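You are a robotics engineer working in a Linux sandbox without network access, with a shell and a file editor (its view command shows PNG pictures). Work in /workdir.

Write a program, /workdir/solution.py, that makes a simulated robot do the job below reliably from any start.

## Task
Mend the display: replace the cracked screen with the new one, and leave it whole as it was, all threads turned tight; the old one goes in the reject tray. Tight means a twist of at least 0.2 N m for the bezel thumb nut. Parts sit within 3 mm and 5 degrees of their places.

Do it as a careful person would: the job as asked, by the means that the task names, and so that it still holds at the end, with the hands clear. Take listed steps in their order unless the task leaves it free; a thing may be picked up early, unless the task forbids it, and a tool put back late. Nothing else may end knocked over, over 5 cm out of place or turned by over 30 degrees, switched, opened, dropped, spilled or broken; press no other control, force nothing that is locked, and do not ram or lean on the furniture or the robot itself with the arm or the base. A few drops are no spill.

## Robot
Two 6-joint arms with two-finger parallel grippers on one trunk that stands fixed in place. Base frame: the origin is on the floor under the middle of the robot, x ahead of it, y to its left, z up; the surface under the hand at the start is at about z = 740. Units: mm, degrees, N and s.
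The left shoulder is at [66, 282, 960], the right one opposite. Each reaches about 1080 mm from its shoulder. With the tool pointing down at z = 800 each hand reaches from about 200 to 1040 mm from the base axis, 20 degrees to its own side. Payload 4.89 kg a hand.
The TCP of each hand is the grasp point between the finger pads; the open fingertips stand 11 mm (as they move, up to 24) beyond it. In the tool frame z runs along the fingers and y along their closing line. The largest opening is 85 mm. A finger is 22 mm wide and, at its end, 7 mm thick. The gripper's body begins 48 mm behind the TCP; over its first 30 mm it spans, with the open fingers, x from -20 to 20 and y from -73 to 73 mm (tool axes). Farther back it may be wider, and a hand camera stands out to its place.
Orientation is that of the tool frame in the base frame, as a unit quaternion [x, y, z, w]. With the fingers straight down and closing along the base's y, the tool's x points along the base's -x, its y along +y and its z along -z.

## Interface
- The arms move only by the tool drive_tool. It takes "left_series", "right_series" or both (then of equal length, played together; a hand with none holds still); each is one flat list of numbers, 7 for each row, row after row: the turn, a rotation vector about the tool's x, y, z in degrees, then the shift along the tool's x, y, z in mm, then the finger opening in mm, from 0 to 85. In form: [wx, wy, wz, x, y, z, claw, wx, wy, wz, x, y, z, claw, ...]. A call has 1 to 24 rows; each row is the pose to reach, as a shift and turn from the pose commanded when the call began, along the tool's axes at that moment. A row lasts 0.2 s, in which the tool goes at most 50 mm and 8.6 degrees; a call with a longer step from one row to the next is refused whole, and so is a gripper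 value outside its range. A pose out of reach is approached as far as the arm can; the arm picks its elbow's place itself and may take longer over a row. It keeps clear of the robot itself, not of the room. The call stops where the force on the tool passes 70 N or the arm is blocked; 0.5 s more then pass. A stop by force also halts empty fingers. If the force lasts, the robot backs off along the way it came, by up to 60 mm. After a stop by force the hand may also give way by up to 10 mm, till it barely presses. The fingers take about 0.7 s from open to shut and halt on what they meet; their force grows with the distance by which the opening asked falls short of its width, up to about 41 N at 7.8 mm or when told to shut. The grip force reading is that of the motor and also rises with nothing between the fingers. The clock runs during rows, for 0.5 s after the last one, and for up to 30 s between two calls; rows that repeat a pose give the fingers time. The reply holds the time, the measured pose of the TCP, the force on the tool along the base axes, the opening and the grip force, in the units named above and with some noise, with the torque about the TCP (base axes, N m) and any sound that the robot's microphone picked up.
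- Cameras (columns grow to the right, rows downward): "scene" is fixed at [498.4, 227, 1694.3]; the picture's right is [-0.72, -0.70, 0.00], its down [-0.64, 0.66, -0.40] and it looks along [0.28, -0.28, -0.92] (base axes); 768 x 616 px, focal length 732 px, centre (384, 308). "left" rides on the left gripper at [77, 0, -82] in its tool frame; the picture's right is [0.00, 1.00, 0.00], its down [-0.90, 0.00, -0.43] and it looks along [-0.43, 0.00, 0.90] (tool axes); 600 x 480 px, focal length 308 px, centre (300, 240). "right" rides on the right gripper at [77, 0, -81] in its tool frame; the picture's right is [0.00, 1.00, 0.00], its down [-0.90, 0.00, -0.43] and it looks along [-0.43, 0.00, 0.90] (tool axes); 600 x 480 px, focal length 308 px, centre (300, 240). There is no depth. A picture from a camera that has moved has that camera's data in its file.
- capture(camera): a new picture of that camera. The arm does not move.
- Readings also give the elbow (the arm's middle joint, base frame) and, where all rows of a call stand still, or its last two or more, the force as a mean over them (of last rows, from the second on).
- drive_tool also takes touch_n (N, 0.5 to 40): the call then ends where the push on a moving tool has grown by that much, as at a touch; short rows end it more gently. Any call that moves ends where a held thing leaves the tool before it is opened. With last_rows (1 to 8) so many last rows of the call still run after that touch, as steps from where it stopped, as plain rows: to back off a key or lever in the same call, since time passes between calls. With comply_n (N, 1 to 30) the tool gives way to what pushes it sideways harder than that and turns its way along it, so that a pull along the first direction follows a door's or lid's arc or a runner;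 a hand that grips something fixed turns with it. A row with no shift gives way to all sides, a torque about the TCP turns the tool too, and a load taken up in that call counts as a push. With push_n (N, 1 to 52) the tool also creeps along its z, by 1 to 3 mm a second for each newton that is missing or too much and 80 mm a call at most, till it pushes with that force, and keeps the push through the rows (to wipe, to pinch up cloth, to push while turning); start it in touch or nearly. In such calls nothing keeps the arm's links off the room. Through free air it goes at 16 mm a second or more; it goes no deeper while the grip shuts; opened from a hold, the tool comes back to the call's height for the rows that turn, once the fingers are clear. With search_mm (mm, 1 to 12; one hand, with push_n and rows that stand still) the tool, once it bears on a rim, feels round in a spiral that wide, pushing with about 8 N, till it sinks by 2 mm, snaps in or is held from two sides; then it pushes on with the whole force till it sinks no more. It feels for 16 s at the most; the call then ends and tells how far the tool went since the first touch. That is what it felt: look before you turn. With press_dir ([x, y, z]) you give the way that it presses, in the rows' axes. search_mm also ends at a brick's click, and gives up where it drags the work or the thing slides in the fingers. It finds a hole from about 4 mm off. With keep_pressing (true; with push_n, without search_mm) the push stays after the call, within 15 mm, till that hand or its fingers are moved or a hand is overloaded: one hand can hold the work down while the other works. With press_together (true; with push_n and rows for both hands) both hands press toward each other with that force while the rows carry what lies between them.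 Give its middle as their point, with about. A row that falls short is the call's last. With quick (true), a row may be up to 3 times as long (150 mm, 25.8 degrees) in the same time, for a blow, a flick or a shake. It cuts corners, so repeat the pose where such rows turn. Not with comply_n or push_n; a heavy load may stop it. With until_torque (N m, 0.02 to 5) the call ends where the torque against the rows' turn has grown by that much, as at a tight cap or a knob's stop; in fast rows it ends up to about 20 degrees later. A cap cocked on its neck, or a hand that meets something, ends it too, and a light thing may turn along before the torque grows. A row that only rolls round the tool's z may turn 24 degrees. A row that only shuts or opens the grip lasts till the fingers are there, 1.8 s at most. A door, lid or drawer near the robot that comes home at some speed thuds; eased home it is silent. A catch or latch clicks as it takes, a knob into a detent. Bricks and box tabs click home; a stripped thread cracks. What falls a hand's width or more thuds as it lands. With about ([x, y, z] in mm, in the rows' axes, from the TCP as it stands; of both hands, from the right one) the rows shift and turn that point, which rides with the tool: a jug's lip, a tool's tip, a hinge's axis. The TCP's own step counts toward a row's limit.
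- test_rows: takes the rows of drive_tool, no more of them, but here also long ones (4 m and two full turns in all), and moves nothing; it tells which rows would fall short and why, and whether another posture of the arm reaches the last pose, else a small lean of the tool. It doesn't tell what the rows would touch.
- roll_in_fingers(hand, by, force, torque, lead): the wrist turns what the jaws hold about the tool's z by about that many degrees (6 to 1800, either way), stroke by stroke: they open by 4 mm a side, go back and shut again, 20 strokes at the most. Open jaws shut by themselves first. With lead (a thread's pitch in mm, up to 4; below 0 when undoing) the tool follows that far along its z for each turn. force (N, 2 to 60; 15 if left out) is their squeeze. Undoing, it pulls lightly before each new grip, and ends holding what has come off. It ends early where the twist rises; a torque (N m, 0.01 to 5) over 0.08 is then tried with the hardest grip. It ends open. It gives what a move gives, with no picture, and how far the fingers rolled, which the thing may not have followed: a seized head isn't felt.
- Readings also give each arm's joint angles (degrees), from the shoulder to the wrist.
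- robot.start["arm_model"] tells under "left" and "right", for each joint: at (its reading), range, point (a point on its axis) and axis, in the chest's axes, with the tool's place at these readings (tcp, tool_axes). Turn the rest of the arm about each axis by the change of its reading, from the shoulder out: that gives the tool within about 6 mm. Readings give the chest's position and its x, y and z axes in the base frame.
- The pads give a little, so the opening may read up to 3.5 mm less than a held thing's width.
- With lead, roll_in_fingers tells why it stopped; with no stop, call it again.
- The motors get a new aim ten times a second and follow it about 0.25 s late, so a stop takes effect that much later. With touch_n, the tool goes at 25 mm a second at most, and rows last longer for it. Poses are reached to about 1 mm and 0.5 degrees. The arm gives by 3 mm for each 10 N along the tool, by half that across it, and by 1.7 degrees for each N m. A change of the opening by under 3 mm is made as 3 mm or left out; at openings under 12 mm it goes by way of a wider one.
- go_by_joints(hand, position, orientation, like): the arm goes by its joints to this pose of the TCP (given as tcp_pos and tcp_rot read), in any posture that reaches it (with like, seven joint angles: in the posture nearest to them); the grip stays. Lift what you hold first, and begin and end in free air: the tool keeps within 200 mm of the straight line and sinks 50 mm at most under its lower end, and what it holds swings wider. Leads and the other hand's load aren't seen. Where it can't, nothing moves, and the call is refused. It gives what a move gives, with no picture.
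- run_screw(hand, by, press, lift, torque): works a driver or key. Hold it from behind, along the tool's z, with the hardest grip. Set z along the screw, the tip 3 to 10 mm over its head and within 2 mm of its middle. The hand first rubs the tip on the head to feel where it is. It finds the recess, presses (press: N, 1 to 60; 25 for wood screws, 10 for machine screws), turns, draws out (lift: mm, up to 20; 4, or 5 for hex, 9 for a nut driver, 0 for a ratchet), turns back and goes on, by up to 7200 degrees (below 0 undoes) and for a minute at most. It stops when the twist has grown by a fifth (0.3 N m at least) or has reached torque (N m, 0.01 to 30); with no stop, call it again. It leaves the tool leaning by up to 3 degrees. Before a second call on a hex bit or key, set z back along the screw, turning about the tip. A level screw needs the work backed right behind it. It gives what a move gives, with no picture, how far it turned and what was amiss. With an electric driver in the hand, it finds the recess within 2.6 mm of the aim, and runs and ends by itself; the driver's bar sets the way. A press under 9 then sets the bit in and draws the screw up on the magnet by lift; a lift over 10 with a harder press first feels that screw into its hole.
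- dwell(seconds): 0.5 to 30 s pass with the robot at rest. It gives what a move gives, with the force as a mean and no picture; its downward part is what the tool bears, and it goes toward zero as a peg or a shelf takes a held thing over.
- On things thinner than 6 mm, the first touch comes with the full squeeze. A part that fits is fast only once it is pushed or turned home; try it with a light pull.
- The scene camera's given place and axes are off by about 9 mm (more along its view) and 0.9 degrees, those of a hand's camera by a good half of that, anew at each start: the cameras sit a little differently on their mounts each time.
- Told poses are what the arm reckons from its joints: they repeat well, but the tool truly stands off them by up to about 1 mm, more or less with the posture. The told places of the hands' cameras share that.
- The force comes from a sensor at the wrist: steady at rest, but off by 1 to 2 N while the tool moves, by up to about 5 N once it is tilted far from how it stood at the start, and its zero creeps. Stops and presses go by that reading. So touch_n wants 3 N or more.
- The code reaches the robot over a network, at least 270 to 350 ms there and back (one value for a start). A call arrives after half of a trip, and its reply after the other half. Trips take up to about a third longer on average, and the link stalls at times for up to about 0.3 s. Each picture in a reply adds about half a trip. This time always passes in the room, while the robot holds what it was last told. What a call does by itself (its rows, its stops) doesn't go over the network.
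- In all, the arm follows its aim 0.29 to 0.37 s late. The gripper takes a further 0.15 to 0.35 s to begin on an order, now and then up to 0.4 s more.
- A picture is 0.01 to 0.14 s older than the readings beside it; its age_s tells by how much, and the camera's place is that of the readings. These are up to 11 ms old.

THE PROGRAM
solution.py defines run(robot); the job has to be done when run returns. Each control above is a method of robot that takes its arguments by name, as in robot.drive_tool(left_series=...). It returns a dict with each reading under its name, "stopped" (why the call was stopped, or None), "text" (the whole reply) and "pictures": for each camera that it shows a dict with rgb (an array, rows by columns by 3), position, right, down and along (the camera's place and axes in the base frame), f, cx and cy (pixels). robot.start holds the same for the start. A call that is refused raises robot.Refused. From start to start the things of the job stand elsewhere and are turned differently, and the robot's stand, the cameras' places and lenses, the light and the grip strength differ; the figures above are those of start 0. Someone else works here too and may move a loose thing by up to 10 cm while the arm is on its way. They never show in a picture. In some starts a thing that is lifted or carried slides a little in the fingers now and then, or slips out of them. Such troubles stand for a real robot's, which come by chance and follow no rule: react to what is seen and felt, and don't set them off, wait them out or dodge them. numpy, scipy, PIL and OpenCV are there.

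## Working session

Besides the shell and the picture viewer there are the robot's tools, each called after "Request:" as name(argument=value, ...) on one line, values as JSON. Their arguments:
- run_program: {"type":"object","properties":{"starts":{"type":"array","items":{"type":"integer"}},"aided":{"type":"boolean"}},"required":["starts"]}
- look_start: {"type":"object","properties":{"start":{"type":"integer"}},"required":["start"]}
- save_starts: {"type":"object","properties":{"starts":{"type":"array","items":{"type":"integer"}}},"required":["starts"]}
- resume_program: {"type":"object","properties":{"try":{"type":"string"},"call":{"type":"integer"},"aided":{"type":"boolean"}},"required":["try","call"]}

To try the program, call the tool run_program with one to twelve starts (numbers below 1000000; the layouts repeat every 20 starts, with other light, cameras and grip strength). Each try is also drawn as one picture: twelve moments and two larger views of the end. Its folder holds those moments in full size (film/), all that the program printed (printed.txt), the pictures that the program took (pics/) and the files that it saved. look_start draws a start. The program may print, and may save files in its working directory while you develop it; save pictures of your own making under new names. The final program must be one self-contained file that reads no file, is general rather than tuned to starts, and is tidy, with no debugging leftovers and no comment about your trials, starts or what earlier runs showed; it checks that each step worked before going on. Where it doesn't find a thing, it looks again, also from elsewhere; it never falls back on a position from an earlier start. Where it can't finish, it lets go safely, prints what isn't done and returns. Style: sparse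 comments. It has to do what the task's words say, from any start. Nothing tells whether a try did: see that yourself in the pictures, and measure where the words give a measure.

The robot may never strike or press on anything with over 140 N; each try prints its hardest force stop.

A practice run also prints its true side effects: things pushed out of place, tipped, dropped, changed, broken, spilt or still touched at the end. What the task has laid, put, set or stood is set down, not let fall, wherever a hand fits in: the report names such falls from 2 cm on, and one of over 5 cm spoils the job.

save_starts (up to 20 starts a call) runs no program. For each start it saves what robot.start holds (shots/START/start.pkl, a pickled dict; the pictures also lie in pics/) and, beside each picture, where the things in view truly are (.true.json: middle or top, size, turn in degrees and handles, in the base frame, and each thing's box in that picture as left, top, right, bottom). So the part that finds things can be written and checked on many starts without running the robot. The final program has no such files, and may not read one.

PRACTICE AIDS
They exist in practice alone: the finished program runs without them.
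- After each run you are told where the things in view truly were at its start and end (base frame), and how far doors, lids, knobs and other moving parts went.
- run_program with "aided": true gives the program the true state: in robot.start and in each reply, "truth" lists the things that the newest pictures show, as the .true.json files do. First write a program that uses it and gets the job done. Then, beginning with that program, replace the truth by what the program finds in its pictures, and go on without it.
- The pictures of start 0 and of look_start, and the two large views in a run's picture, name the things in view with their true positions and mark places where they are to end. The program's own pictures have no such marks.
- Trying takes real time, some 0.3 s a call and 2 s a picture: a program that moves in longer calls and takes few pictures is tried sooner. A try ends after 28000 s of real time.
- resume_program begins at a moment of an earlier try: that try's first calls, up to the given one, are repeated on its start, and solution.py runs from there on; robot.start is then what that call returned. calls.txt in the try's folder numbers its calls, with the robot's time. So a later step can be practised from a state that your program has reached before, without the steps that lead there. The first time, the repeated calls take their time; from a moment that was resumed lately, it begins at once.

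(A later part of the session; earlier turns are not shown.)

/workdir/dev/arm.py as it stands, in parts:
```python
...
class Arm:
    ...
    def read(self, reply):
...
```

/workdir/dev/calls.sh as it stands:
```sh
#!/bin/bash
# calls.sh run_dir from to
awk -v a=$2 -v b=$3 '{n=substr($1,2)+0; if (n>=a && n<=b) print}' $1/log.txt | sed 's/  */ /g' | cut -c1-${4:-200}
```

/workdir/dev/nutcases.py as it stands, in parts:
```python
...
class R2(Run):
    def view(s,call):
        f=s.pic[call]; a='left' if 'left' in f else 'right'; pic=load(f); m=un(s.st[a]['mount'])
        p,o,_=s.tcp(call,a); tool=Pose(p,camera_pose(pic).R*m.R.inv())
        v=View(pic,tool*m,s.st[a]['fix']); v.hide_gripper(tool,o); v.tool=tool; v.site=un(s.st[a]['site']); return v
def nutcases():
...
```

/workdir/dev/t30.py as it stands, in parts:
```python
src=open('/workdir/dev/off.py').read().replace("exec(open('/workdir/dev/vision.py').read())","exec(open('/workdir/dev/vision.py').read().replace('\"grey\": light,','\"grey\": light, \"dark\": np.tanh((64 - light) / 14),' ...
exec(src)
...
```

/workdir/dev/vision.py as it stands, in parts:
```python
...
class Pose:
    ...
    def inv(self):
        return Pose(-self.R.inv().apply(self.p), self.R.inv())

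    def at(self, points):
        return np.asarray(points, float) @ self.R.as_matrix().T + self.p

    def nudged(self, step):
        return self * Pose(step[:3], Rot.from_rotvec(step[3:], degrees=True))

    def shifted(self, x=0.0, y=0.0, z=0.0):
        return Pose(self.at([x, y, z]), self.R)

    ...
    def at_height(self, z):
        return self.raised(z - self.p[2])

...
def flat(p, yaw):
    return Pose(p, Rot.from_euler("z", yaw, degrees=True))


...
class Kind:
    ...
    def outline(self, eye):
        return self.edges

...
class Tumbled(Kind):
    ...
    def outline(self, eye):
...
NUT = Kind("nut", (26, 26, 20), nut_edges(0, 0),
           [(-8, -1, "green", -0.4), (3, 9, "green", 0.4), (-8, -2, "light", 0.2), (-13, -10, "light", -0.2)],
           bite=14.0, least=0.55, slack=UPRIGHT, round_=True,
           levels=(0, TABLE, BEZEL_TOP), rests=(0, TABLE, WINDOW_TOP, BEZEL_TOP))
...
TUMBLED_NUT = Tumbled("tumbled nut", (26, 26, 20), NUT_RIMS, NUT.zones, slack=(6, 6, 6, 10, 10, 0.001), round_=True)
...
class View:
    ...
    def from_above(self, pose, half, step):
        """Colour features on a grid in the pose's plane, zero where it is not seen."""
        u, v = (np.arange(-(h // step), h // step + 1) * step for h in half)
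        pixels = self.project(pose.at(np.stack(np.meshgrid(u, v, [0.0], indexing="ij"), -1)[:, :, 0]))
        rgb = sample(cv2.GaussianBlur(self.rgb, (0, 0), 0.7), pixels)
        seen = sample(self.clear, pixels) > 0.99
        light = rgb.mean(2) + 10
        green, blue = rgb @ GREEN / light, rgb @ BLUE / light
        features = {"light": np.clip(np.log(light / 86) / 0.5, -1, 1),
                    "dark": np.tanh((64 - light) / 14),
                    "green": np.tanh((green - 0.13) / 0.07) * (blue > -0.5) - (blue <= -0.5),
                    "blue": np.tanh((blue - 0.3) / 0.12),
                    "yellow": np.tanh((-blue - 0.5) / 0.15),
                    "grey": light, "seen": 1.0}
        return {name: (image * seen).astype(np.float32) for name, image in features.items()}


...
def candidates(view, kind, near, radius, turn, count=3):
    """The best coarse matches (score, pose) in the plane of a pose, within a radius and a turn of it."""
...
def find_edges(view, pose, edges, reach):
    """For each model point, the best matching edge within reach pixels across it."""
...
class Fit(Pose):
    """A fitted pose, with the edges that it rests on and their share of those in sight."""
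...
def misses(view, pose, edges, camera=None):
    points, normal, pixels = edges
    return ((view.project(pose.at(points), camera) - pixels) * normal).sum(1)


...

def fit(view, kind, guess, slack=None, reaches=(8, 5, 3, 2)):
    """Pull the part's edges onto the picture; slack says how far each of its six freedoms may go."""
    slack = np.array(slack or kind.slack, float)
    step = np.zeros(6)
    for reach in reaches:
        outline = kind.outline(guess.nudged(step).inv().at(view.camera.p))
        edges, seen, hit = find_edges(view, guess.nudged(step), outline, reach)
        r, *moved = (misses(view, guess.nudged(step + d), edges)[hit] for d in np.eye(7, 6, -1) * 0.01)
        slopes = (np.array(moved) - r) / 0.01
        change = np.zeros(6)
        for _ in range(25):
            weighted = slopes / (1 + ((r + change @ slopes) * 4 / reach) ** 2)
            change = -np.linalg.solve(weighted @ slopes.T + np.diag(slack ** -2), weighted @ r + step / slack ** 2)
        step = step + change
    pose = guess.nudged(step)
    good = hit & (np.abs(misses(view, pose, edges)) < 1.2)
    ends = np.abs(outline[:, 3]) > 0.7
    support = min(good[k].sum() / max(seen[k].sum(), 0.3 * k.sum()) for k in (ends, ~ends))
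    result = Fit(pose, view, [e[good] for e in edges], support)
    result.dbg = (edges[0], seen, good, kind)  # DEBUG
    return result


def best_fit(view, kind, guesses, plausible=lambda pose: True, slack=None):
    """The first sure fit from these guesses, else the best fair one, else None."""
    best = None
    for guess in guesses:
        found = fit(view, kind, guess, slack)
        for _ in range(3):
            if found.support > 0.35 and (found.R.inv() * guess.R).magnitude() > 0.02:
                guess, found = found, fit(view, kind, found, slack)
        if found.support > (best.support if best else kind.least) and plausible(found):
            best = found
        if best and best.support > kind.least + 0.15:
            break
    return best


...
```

View /tmp/m.png

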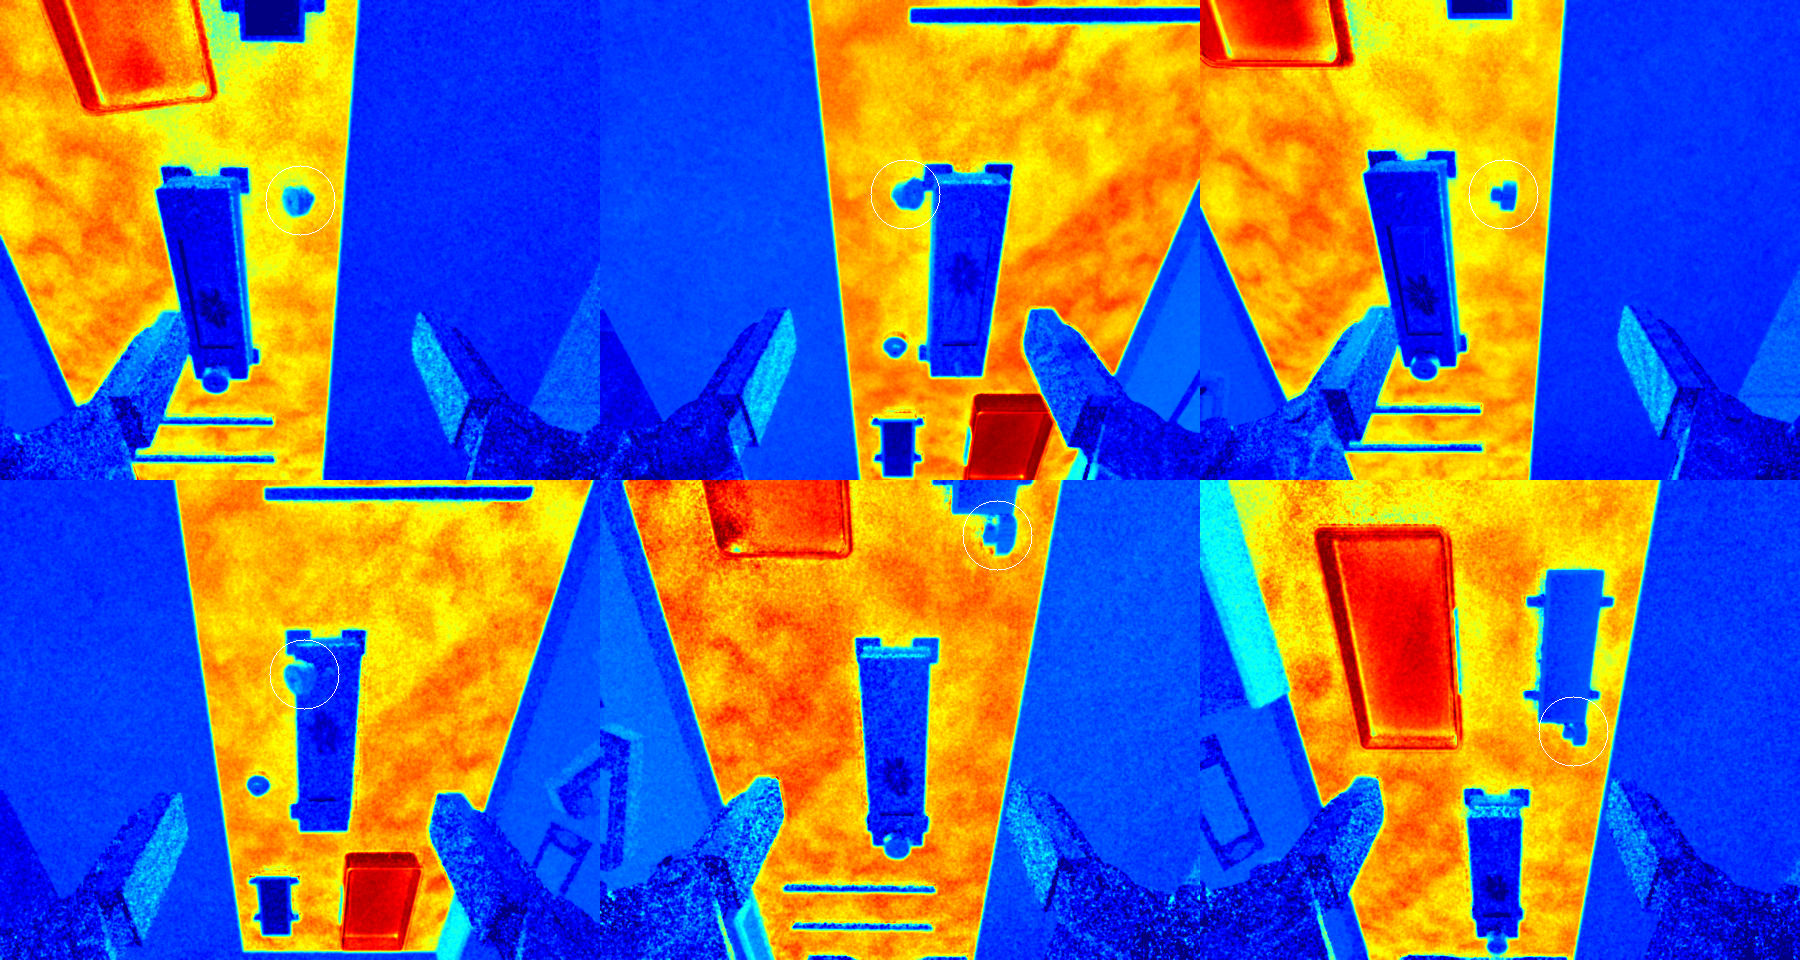

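```bash
cd /workdir; python - <<'EOF'
p='dev/vision.py'; s=open(p).read()
s=s.replace("np.tanh((green - 0.13) / 0.07)","np.tanh((green - 0.18) / 0.06)")
old=s[s.index('def fit(view'):s.index('def best_fit(')]
new='''def fit(view, kind, guess, slack=None, reaches=(8, 5, 3, 2), others=()):
    """Pull the part's edges onto one picture or more; slack says how far each of its six freedoms may go."""
    views, slack, step = (view, *others), np.array(slack or kind.slack, float), np.zeros(6)

    def all_misses(pose):
        return np.concatenate([misses(v, pose, e) for v, e in zip(views, edges)])

    for reach in reaches:
        pose = guess.nudged(step)
        outlines = [kind.outline(pose.inv().at(v.camera.p)) for v in views]
        edges, seen, hit = zip(*(find_edges(v, pose, outline, reach) for v, outline in zip(views, outlines)))
        seen, hit = np.concatenate(seen), np.concatenate(hit)
        r, *moved = (all_misses(guess.nudged(step + d))[hit] for d in np.eye(7, 6, -1) * 0.01)
        slopes = (np.array(moved) - r) / 0.01
        change = np.zeros(6)
        for _ in range(25):
            weighted = slopes / (1 + ((r + change @ slopes) * 4 / reach) ** 2)
            change = -np.linalg.solve(weighted @ slopes.T + np.diag(slack ** -2), weighted @ r + step / slack ** 2)
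        step = step + change
    pose = guess.nudged(step)
    good = hit & (np.abs(all_misses(pose)) < 1.2)
    ends = np.abs(np.vstack(outlines)[:, 3]) > 0.7
    support = min(good[k].sum() / max(seen[k].sum(), 0.3 * k.sum(), 1) for k in (ends, ~ends))
    result = Fit(pose, view, [e[good[:len(e)]] for e in edges[0]], support)
    result.dbg, result.all = (edges[0][0], seen, good, kind), (good.sum(), seen.sum())  # DEBUG
    return result


'''
s=s.replace(old,new)
open(p,'w').write(s)
EOF
cat > dev/t39.py <<'EOF'
exec(open('/workdir/dev/nutcases.py').read())
from multiprocessing import Pool
CS=nutcases(); G=[]
for i in range(0,120,6): G+=[[CS[i+k] for k in ks] for ks in ((3,5,1),(4,0,2))]
e=CS[120:]; G+=[[e[2],e[0],e[1]],[e[3],e[4],e[1]],[e[9],e[6],e[8]],[e[12],e[7],e[8]],[e[13],e[15],e[18]],[e[18],e[14],e[21]]]
def work(i):
    R,c,kind,P,t=G[i][0]; vs=[R.view(g[1]) for g in G[i]]; v=vs[0]; P=P+[0,0,v.site.p[2]-750]; rng=np.random.default_rng(i); t0=time.time()
    near=flat([*(P[:2]+rng.uniform(-20,20,2)),0],0)
    found=[m for z in (0,-10,36) for m in candidates(v,NUT,near.at_height(v.site.p[2]+z+15),60,0)]
    found.sort(key=lambda m:-m[0]); out=[]
    for s,p in found:
        if s<.1: continue
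        for tilt in (0,180,51,90):
            for a in (range(0,360,30) if tilt%180 else [0]):
                f=fit(v,TUMBLED_NUT,flat(p.p,a).nudged([0,0,0,0,tilt,0]).shifted(z=6),None,(8,5,3,2),vs[1:])
                cen=f.at([0,0,-10])
                out.append((s,tilt,f.tilt,f.support,*f.all,0,*(cen-P),np.linalg.norm(cen-P),0,*f.p,*f.R.as_quat()))
    return np.array(out),time.time()-t0
if __name__=='__main__':
    with Pool(2) as pool: res=pool.map(work,range(len(G)))
    pickle.dump(res,open('/tmp/nutres.pkl','wb')); print(np.mean([r[1] for r in res]))
    for g,(r,_) in zip(G,res):
        R,c,kind,P,t=g[0]; ok=(abs(r[:,2]-t)<15)&(r[:,10]<4); here=r[:,10]<15
        d=lambda q:'-' if not len(q) else (lambda b:f'{b[2]:.0f} sup {b[3]:.2f} n {b[4]:.0f}/{b[5]:.0f} c {b[0]:.2f} d {b[10]:.1f}')(q[q[:,3].argmax()])
        print(R.d[-7:],c,t,'| ok',d(r[ok]),'| wrong',d(r[~ok&here&(abs(r[:,2]-t)>25)]),'| away',d(r[~here]))
EOF
time python dev/t39.py
```

```text
13.377262141393578
_start0 96 0 | ok 7 sup 0.83 n 219/255 c 1.13 d 1.5 | wrong 175 sup 0.52 n 181/324 c 1.13 d 9.6 | away 77 sup 0.39 n 164/395 c 0.49 d 43.4
_start0 98 0 | ok 3 sup 0.86 n 241/274 c 1.10 d 1.2 | wrong 177 sup 0.65 n 236/354 c 1.05 d 9.4 | away 9 sup 0.52 n 153/281 c 0.45 d 45.0
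_start0 155 0 | ok 2 sup 0.86 n 241/267 c 0.56 d 1.1 | wrong 178 sup 0.64 n 229/341 c 0.56 d 9.2 | away 86 sup 0.54 n 212/389 c 0.56 d 43.4
_start0 157 0 | ok 2 sup 0.91 n 236/254 c 0.63 d 0.7 | wrong 177 sup 0.65 n 214/321 c 0.63 d 8.8 | away 41 sup 0.53 n 190/351 c 0.46 d 48.6
_start1 96 51 | ok 52 sup 0.78 n 328/376 c 0.74 d 1.8 | wrong 11 sup 0.55 n 152/273 c 0.74 d 3.8 | away 111 sup 0.46 n 186/359 c 0.23 d 87.6
_start1 98 51 | ok 52 sup 0.76 n 310/366 c 0.60 d 1.0 | wrong 24 sup 0.63 n 186/277 c 0.59 d 4.3 | away 14 sup 0.59 n 165/278 c 0.50 d 59.3
_start1 155 0 | ok 1 sup 0.92 n 257/271 c 1.15 d 0.7 | wrong 178 sup 0.73 n 255/345 c 1.15 d 8.5 | away 106 sup 0.62 n 80/109 c 0.30 d 88.4
_start1 157 0 | ok 4 sup 0.86 n 224/255 c 1.06 d 2.2 | wrong 177 sup 0.61 n 209/324 c 1.06 d 10.4 | away 104 sup 0.51 n 212/406 c 0.33 d 51.9
start11 96 180 | ok 179 sup 0.85 n 276/322 c 0.97 d 1.4 | wrong 3 sup 0.78 n 198/252 c 0.96 d 8.2 | away 94 sup 0.45 n 200/411 c 0.50 d 41.4
start11 98 180 | ok 179 sup 0.91 n 334/353 c 0.97 d 1.5 | wrong 1 sup 0.86 n 238/272 c 0.97 d 8.4 | away 11 sup 0.57 n 152/261 c 0.42 d 40.0
start11 155 51 | ok 51 sup 0.82 n 328/373 c 0.58 d 1.3 | wrong 8 sup 0.63 n 167/263 c 0.58 d 6.0 | away 89 sup 0.49 n 208/404 c 0.41 d 27.0
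start11 157 51 | ok 52 sup 0.88 n 323/360 c 0.53 d 1.6 | wrong 5 sup 0.58 n 159/259 c 0.58 d 11.6 | away 104 sup 0.47 n 234/403 c 0.26 d 78.5
start12 96 0 | ok 7 sup 0.83 n 216/255 c 0.89 d 1.6 | wrong 171 sup 0.61 n 201/323 c 0.93 d 9.1 | away 93 sup 0.51 n 209/408 c 0.30 d 22.0
start12 98 0 | ok 3 sup 0.89 n 246/272 c 0.88 d 1.0 | wrong 178 sup 0.69 n 248/353 c 0.88 d 7.9 | away 43 sup 0.57 n 194/341 c 0.35 d 18.1
start12 155 0 | ok 2 sup 0.98 n 269/273 c 0.97 d 0.3 | wrong 178 sup 0.70 n 252/346 c 0.97 d 8.1 | away 88 sup 0.51 n 212/403 c 0.39 d 26.6
start12 157 0 | ok 1 sup 0.93 n 239/256 c 0.93 d 0.8 | wrong 178 sup 0.67 n 220/325 c 0.93 d 9.0 | away 97 sup 0.47 n 196/402 c 0.35 d 27.3
start13 96 0 | ok 9 sup 0.86 n 222/251 c 1.08 d 2.1 | wrong 169 sup 0.63 n 213/323 c 1.13 d 8.9 | away 108 sup 0.52 n 197/355 c 0.24 d 73.4
start13 98 0 | ok 2 sup 0.93 n 258/273 c 1.08 d 1.0 | wrong 179 sup 0.68 n 251/354 c 1.08 d 7.5 | away 97 sup 0.63 n 255/399 c 0.42 d 40.9
start13 155 180 | ok 179 sup 0.92 n 308/333 c 0.88 d 0.3 | wrong 4 sup 0.79 n 222/262 c 0.88 d 8.3 | away 75 sup 0.57 n 185/301 c 0.24 d 63.3
start13 157 180 | ok 180 sup 0.88 n 289/323 c 0.88 d 0.9 | wrong 1 sup 0.79 n 206/254 c 0.77 d 7.9 | away 88 sup 0.47 n 200/385 c 0.24 d 17.7
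start14 97 180 | ok 179 sup 0.78 n 261/324 c 0.90 d 1.5 | wrong 4 sup 0.75 n 193/255 c 0.90 d 7.9 | away 44 sup 0.46 n 158/338 c 0.47 d 48.5
start14 99 180 | ok 179 sup 0.86 n 310/355 c 0.85 d 0.7 | wrong 7 sup 0.75 n 213/272 c 0.93 d 7.9 | away 6 sup 0.57 n 162/282 c 0.43 d 52.2
start14 156 0 | ok 3 sup 0.94 n 262/272 c 1.12 d 0.6 | wrong 178 sup 0.65 n 232/338 c 1.12 d 8.7 | away 70 sup 0.50 n 88/165 c 0.32 d 89.8
start14 158 0 | ok 3 sup 0.91 n 237/255 c 1.09 d 0.8 | wrong 178 sup 0.64 n 209/324 c 1.09 d 9.1 | away 9 sup 0.46 n 123/262 c 0.42 d 57.6
start16 96 90 | ok 91 sup 0.74 n 313/401 c 0.53 d 0.4 | wrong 58 sup 0.54 n 206/368 c 0.53 d 10.7 | away 47 sup 0.45 n 177/365 c 0.63 d 19.5
start16 98 90 | ok 91 sup 0.57 n 223/380 c 0.48 d 3.7 | wrong 57 sup 0.68 n 271/388 c 0.48 d 10.8 | away 62 sup 0.65 n 266/400 c 0.48 d 20.3
start16 155 180 | ok 179 sup 0.93 n 330/351 c 0.99 d 0.9 | wrong 2 sup 0.86 n 237/273 c 0.94 d 7.6 | away 101 sup 0.60 n 97/148 c 0.36 d 92.8
start16 157 180 | ok 180 sup 0.94 n 308/325 c 0.99 d 0.9 | wrong 2 sup 0.84 n 215/255 c 0.99 d 7.5 | away 102 sup 0.52 n 215/408 c 0.27 d 42.7
_start2 97 0 | ok 5 sup 0.81 n 209/250 c 1.09 d 1.7 | wrong 177 sup 0.53 n 183/321 c 1.03 d 9.6 | away 84 sup 0.35 n 154/402 c 0.40 d 41.6
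_start2 99 0 | ok 2 sup 0.90 n 243/270 c 1.05 d 0.6 | wrong 178 sup 0.66 n 247/353 c 1.05 d 9.1 | away 96 sup 0.52 n 214/401 c 0.28 d 32.4
_start2 156 180 | ok 179 sup 0.95 n 339/350 c 1.01 d 0.4 | wrong 1 sup 0.85 n 240/272 c 1.01 d 8.7 | away 93 sup 0.53 n 216/404 c 0.48 d 54.6
_start2 158 180 | ok 180 sup 0.94 n 306/323 c 0.99 d 1.0 | wrong 1 sup 0.85 n 218/255 c 0.97 d 9.0 | away 14 sup 0.57 n 161/261 c 0.47 d 55.8
_start5 97 180 | ok 180 sup 0.80 n 269/322 c 0.97 d 0.7 | wrong 7 sup 0.81 n 205/253 c 0.97 d 8.4 | away 78 sup 0.43 n 172/362 c 0.33 d 59.1
_start5 99 180 | ok 179 sup 0.89 n 318/353 c 0.89 d 0.7 | wrong 7 sup 0.78 n 225/273 c 0.89 d 8.2 | away 1 sup 0.55 n 167/301 c 0.42 d 63.8
_start5 156 51 | ok - | wrong 94 sup 0.43 n 189/390 c 0.36 d 11.3 | away 99 sup 0.53 n 214/400 c 0.38 d 48.1
_start5 158 51 | ok 52 sup 0.84 n 334/377 c 0.39 d 2.1 | wrong 97 sup 0.59 n 238/401 c 0.39 d 3.2 | away 70 sup 0.55 n 227/404 c 0.49 d 29.1
_start9 97 180 | ok 179 sup 0.85 n 280/324 c 0.89 d 0.4 | wrong 7 sup 0.84 n 213/254 c 0.89 d 7.8 | away 97 sup 0.27 n 139/395 c 0.28 d 62.3
_start9 99 180 | ok 179 sup 0.88 n 323/355 c 0.93 d 0.4 | wrong 1 sup 0.83 n 227/271 c 0.93 d 8.2 | away 56 sup 0.50 n 209/396 c 0.46 d 63.6
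_start9 156 0 | ok 1 sup 0.93 n 259/271 c 1.05 d 0.5 | wrong 178 sup 0.66 n 243/343 c 1.05 d 8.4 | away 76 sup 0.58 n 154/241 c 0.25 d 83.3
_start9 158 0 | ok 2 sup 0.94 n 241/255 c 1.03 d 0.5 | wrong 178 sup 0.65 n 214/324 c 1.03 d 8.8 | away 86 sup 0.53 n 209/378 c 0.26 d 16.3
_start8 97 90 | ok 91 sup 0.75 n 312/402 c 0.54 d 0.6 | wrong 46 sup 0.67 n 283/398 c 0.54 d 4.6 | away 95 sup 0.52 n 211/401 c 0.59 d 22.3
_start8 99 90 | ok 103 sup 0.56 n 239/402 c 0.51 d 3.6 | wrong 64 sup 0.62 n 264/405 c 0.50 d 13.0 | away 49 sup 0.64 n 221/343 c 0.50 d 15.2
_start3 94 159 | ok 159 sup 0.86 n 340/392 c 0.69 d 0.9 | wrong 6 sup 0.63 n 149/237 c 0.69 d 10.5 | away 36 sup 0.52 n 186/341 c 0.69 d 21.1
_start3 103 159 | ok 159 sup 0.89 n 356/394 c 0.63 d 1.1 | wrong 12 sup 0.64 n 176/255 c 0.69 d 8.4 | away 36 sup 0.54 n 192/351 c 0.69 d 21.9
_start3 144 51 | ok 52 sup 0.81 n 328/378 c 0.49 d 1.2 | wrong 98 sup 0.57 n 227/398 c 0.44 d 2.6 | away 64 sup 0.42 n 166/387 c 0.25 d 16.4
_start3 156 51 | ok 53 sup 0.82 n 314/373 c 0.65 d 2.4 | wrong 166 sup 0.59 n 253/424 c 0.70 d 4.8 | away 48 sup 0.53 n 211/386 c 0.41 d 69.5
real	5m19.291s
user	10m16.534s
sys	0m1.219s
```

```bash
cd /workdir; dev/calls.sh runs/015_start9 263 283 230; python - <<'EOF'
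import numpy as np
def spare(p,root=(60,-420,960)):
    w=np.array(p)+[0,0,242]-root
    return np.hypot(np.sqrt(817**2-w[2]**2)+100,133)-np.linalg.norm(w[:2])
print(spare([888,24,790]),spare([877,-16,790]),spare([923,-33,775]),spare([923,-75,775]))
EOF
```

```text
[263 597s] r 1 claw 58.0 tcp [823.4 1.6 845.5] err [-0.32 -0.3 0.55] h 271.6 tilt 0.2 F [-0.52 -0.28 -1.43] M [ 0.02 -0.06 0.01] open 58.0 
[264 599s] r 5 claw 58.0 tcp [823.9 2.1 869.4] err [ 0.18 0.08 -0.55] h 271.7 tilt 0.2 F [-0.67 -0.36 -1.63] M [ 0.05 -0.08 -0.01] open 58.0 
[265 602s] r 7 claw 85 tcp [ 866.2 -162.2 885.7] err [0.05 0.12 0.31] h 257.3 tilt 0.1 F [-0.26 -0.65 -1.08] M [ 0.06 -0.06 -0.01] open 85.2 
[266 602s] spot tray #1 [866.3 -162.3 775.4] yaw 77.39 tilt 0.00 sup 1.00 TRUE [866.0, -162.0, 763.0] yaw -103.0 tilt 0 z [750.0, 776.0] 
[267 605s] r 8 claw 85 tcp [823. 20.1 889. ] err [-0.18 0.03 0.09] h 271.4 tilt 0.2 F [ 0.01 -0.51 -0.9 ] M [ 0.2 0.05 -0.01] open 85.2 
[268 605s] spot screen #6 [889.2 24.2 757.9] yaw 254.66 tilt 0.64 sup 0.99 TRUE [888.0, 24.0, 754.0] yaw -105.0 tilt 0 z [750.0, 759.0] 
[268 605s] level screen [889.1 24.2 758.4] yaw 254.77 tilt 0.00 sup 0.99
[269 615s] r 5 claw 56 tcp [870.4 -15.2 835.2] err [-0.29 -0.15 -0.18] h 254.9 tilt 0.3 F [-0.03 -0.36 -1.43] M [ 0.06 0. -0.01] open 56.0 
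[270 618s] r 10 {'touch_n': 5} claw 56 tcp [879.5 -10.1 787.7] err [-0.12 0.49 -0.6 ] h 254.9 tilt 0.3 F [-0.4 -0.7 -1.4] M [ 0.1 -0.05 0.01] open 56.0 
[271 620s] r 5 {'touch_n': 5} claw 56 tcp [879.7 -10.3 780.5] err [ 0.08 0.29 -0. ] h 254.9 tilt 0.2 F [ 0. -0.1 0.1] M [ 0.06 -0.03 -0.01] open 56.0 stopped in row 5 (right hand): the force on the tool changed by as much as was a
[271 620s] RETRY the fingers met something beside the cracked screen
[272 621s] r 4 claw 56 tcp [879.8 -10.1 835.6] err [0.18 0.49 0.22] h 254.9 tilt 0.3 F [-0.57 -0.24 -1.13] M [-0.01 0.03 0. ] open 56.0 
[273 624s] r 7 claw 85 tcp [ 866.1 -162.4 885.6] err [-0.16 -0.09 0.21] h 257.5 tilt 0.1 F [-0.23 -0.26 -1.64] M [-0.07 0.02 0. ] open 85.2 
[274 624s] spot tray #1 [866.1 -162.3 775.4] yaw 77.40 tilt 0.00 sup 1.00 TRUE [866.0, -162.0, 763.0] yaw -103.0 tilt 0 z [750.0, 776.0] 
[275 627s] r 8 claw 85 tcp [857.9 8.3 834.8] err [-0.9 0.37 -0.58] h 254.9 tilt 0.1 F [-0.37 -0.03 -1.16] M [ 0.06 -0.02 -0.01] open 85.2 
[276 627s] spot screen #1 [888.5 24.8 757.5] yaw 254.78 tilt 0.20 sup 0.98 TRUE [888.0, 24.0, 754.0] yaw -105.0 tilt 0 z [750.0, 759.0] 
[276 627s] level screen [888.3 24.6 758.4] yaw 254.79 tilt 0.00 sup 0.98
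[276 627s] DRAG cracked screen [888.3 24.6 758.4] yaw 254.79 tilt 0.00 sup 0.98
[277 630s] r 3 claw 20 tcp [858.4 8.6 834.8] err [-0.08 0.07 -0.58] h 254.9 tilt 0.1 F [-0.23 -0.49 -1.33] M [ 0.06 -0.04 0. ] open 19.5 
[278 634s] r 20 {'touch_n': 3.5} claw 20 tcp [858.7 8.5 798.6] err [ 0.22 -0.03 0. ] h 254.9 tilt 0.1 F [-0.1 -0.5 0.3] M [ 0.13 -0.02 0. ] open 19.5 stopped in row 15 (right hand): the force on the tool changed by as much as was 
[279 637s] r 12 {'push_n': 4.0} claw 20 tcp [883.3 1.5 782.7] err [0. 0. 0.] h 255.0 tilt 0.1 F [-1.2 1.3 3.5] M [ 0.05 0.06 -0.02] open 20.0 it fell short
[280 639s] TEXT right hand out of reach, approached as far as the arm can: row 3 (row 3: joint 3 at its end (1 is at the shoulder); short by 9.0 mm and 0.0 degrees)
[280 639s] r 5 claw 20 tcp [883.4 0.1 796.9] err [0. 0. 0.] h 254.5 tilt 0.3 F [-0.2 -0.5 -1.8] M [ 0.07 -0.03 -0.01] open 20.0 it fell short
[280 639s] RETRY the right arm was stopped: it fell short
[281 640s] TEXT right hand out of reach, approached as far as the arm can: row 2 (row 2: joint 3 at its end (1 is at the shoulder); short by 10.0 mm and 0.0 degrees)
[281 640s] r 4 claw 20 tcp [882.1 -0.8 825.4] err [0. 0. 0.] h 254.5 tilt 0.7 F [-0.6 -0.1 -2.1] M [ 0.03 -0.09 0. ] open 20.0 it fell short
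[281 640s] RETRY the right arm was stopped: it fell short
[282 643s] r 3 claw 20 tcp [881.2 -1.2 835.1] err [-0.9 -0.4 -0.28] h 254.5 tilt 0.8 F [-0.48 -0.17 -1.88] M [ 0.02 -0.08 0. ] open 20.0 
[283 646s] r 7 claw 85 tcp [ 866.4 -162.1 885.7] err [0.34 0.25 0.31] h 257.7 tilt 0.0 F [-0.18 -0.39 -1.35] M [0.06 0.03 0. ] open 85.2 
-16.082694827148202 12.018908660145144 -21.175487811168068 -4.780483623237274
```

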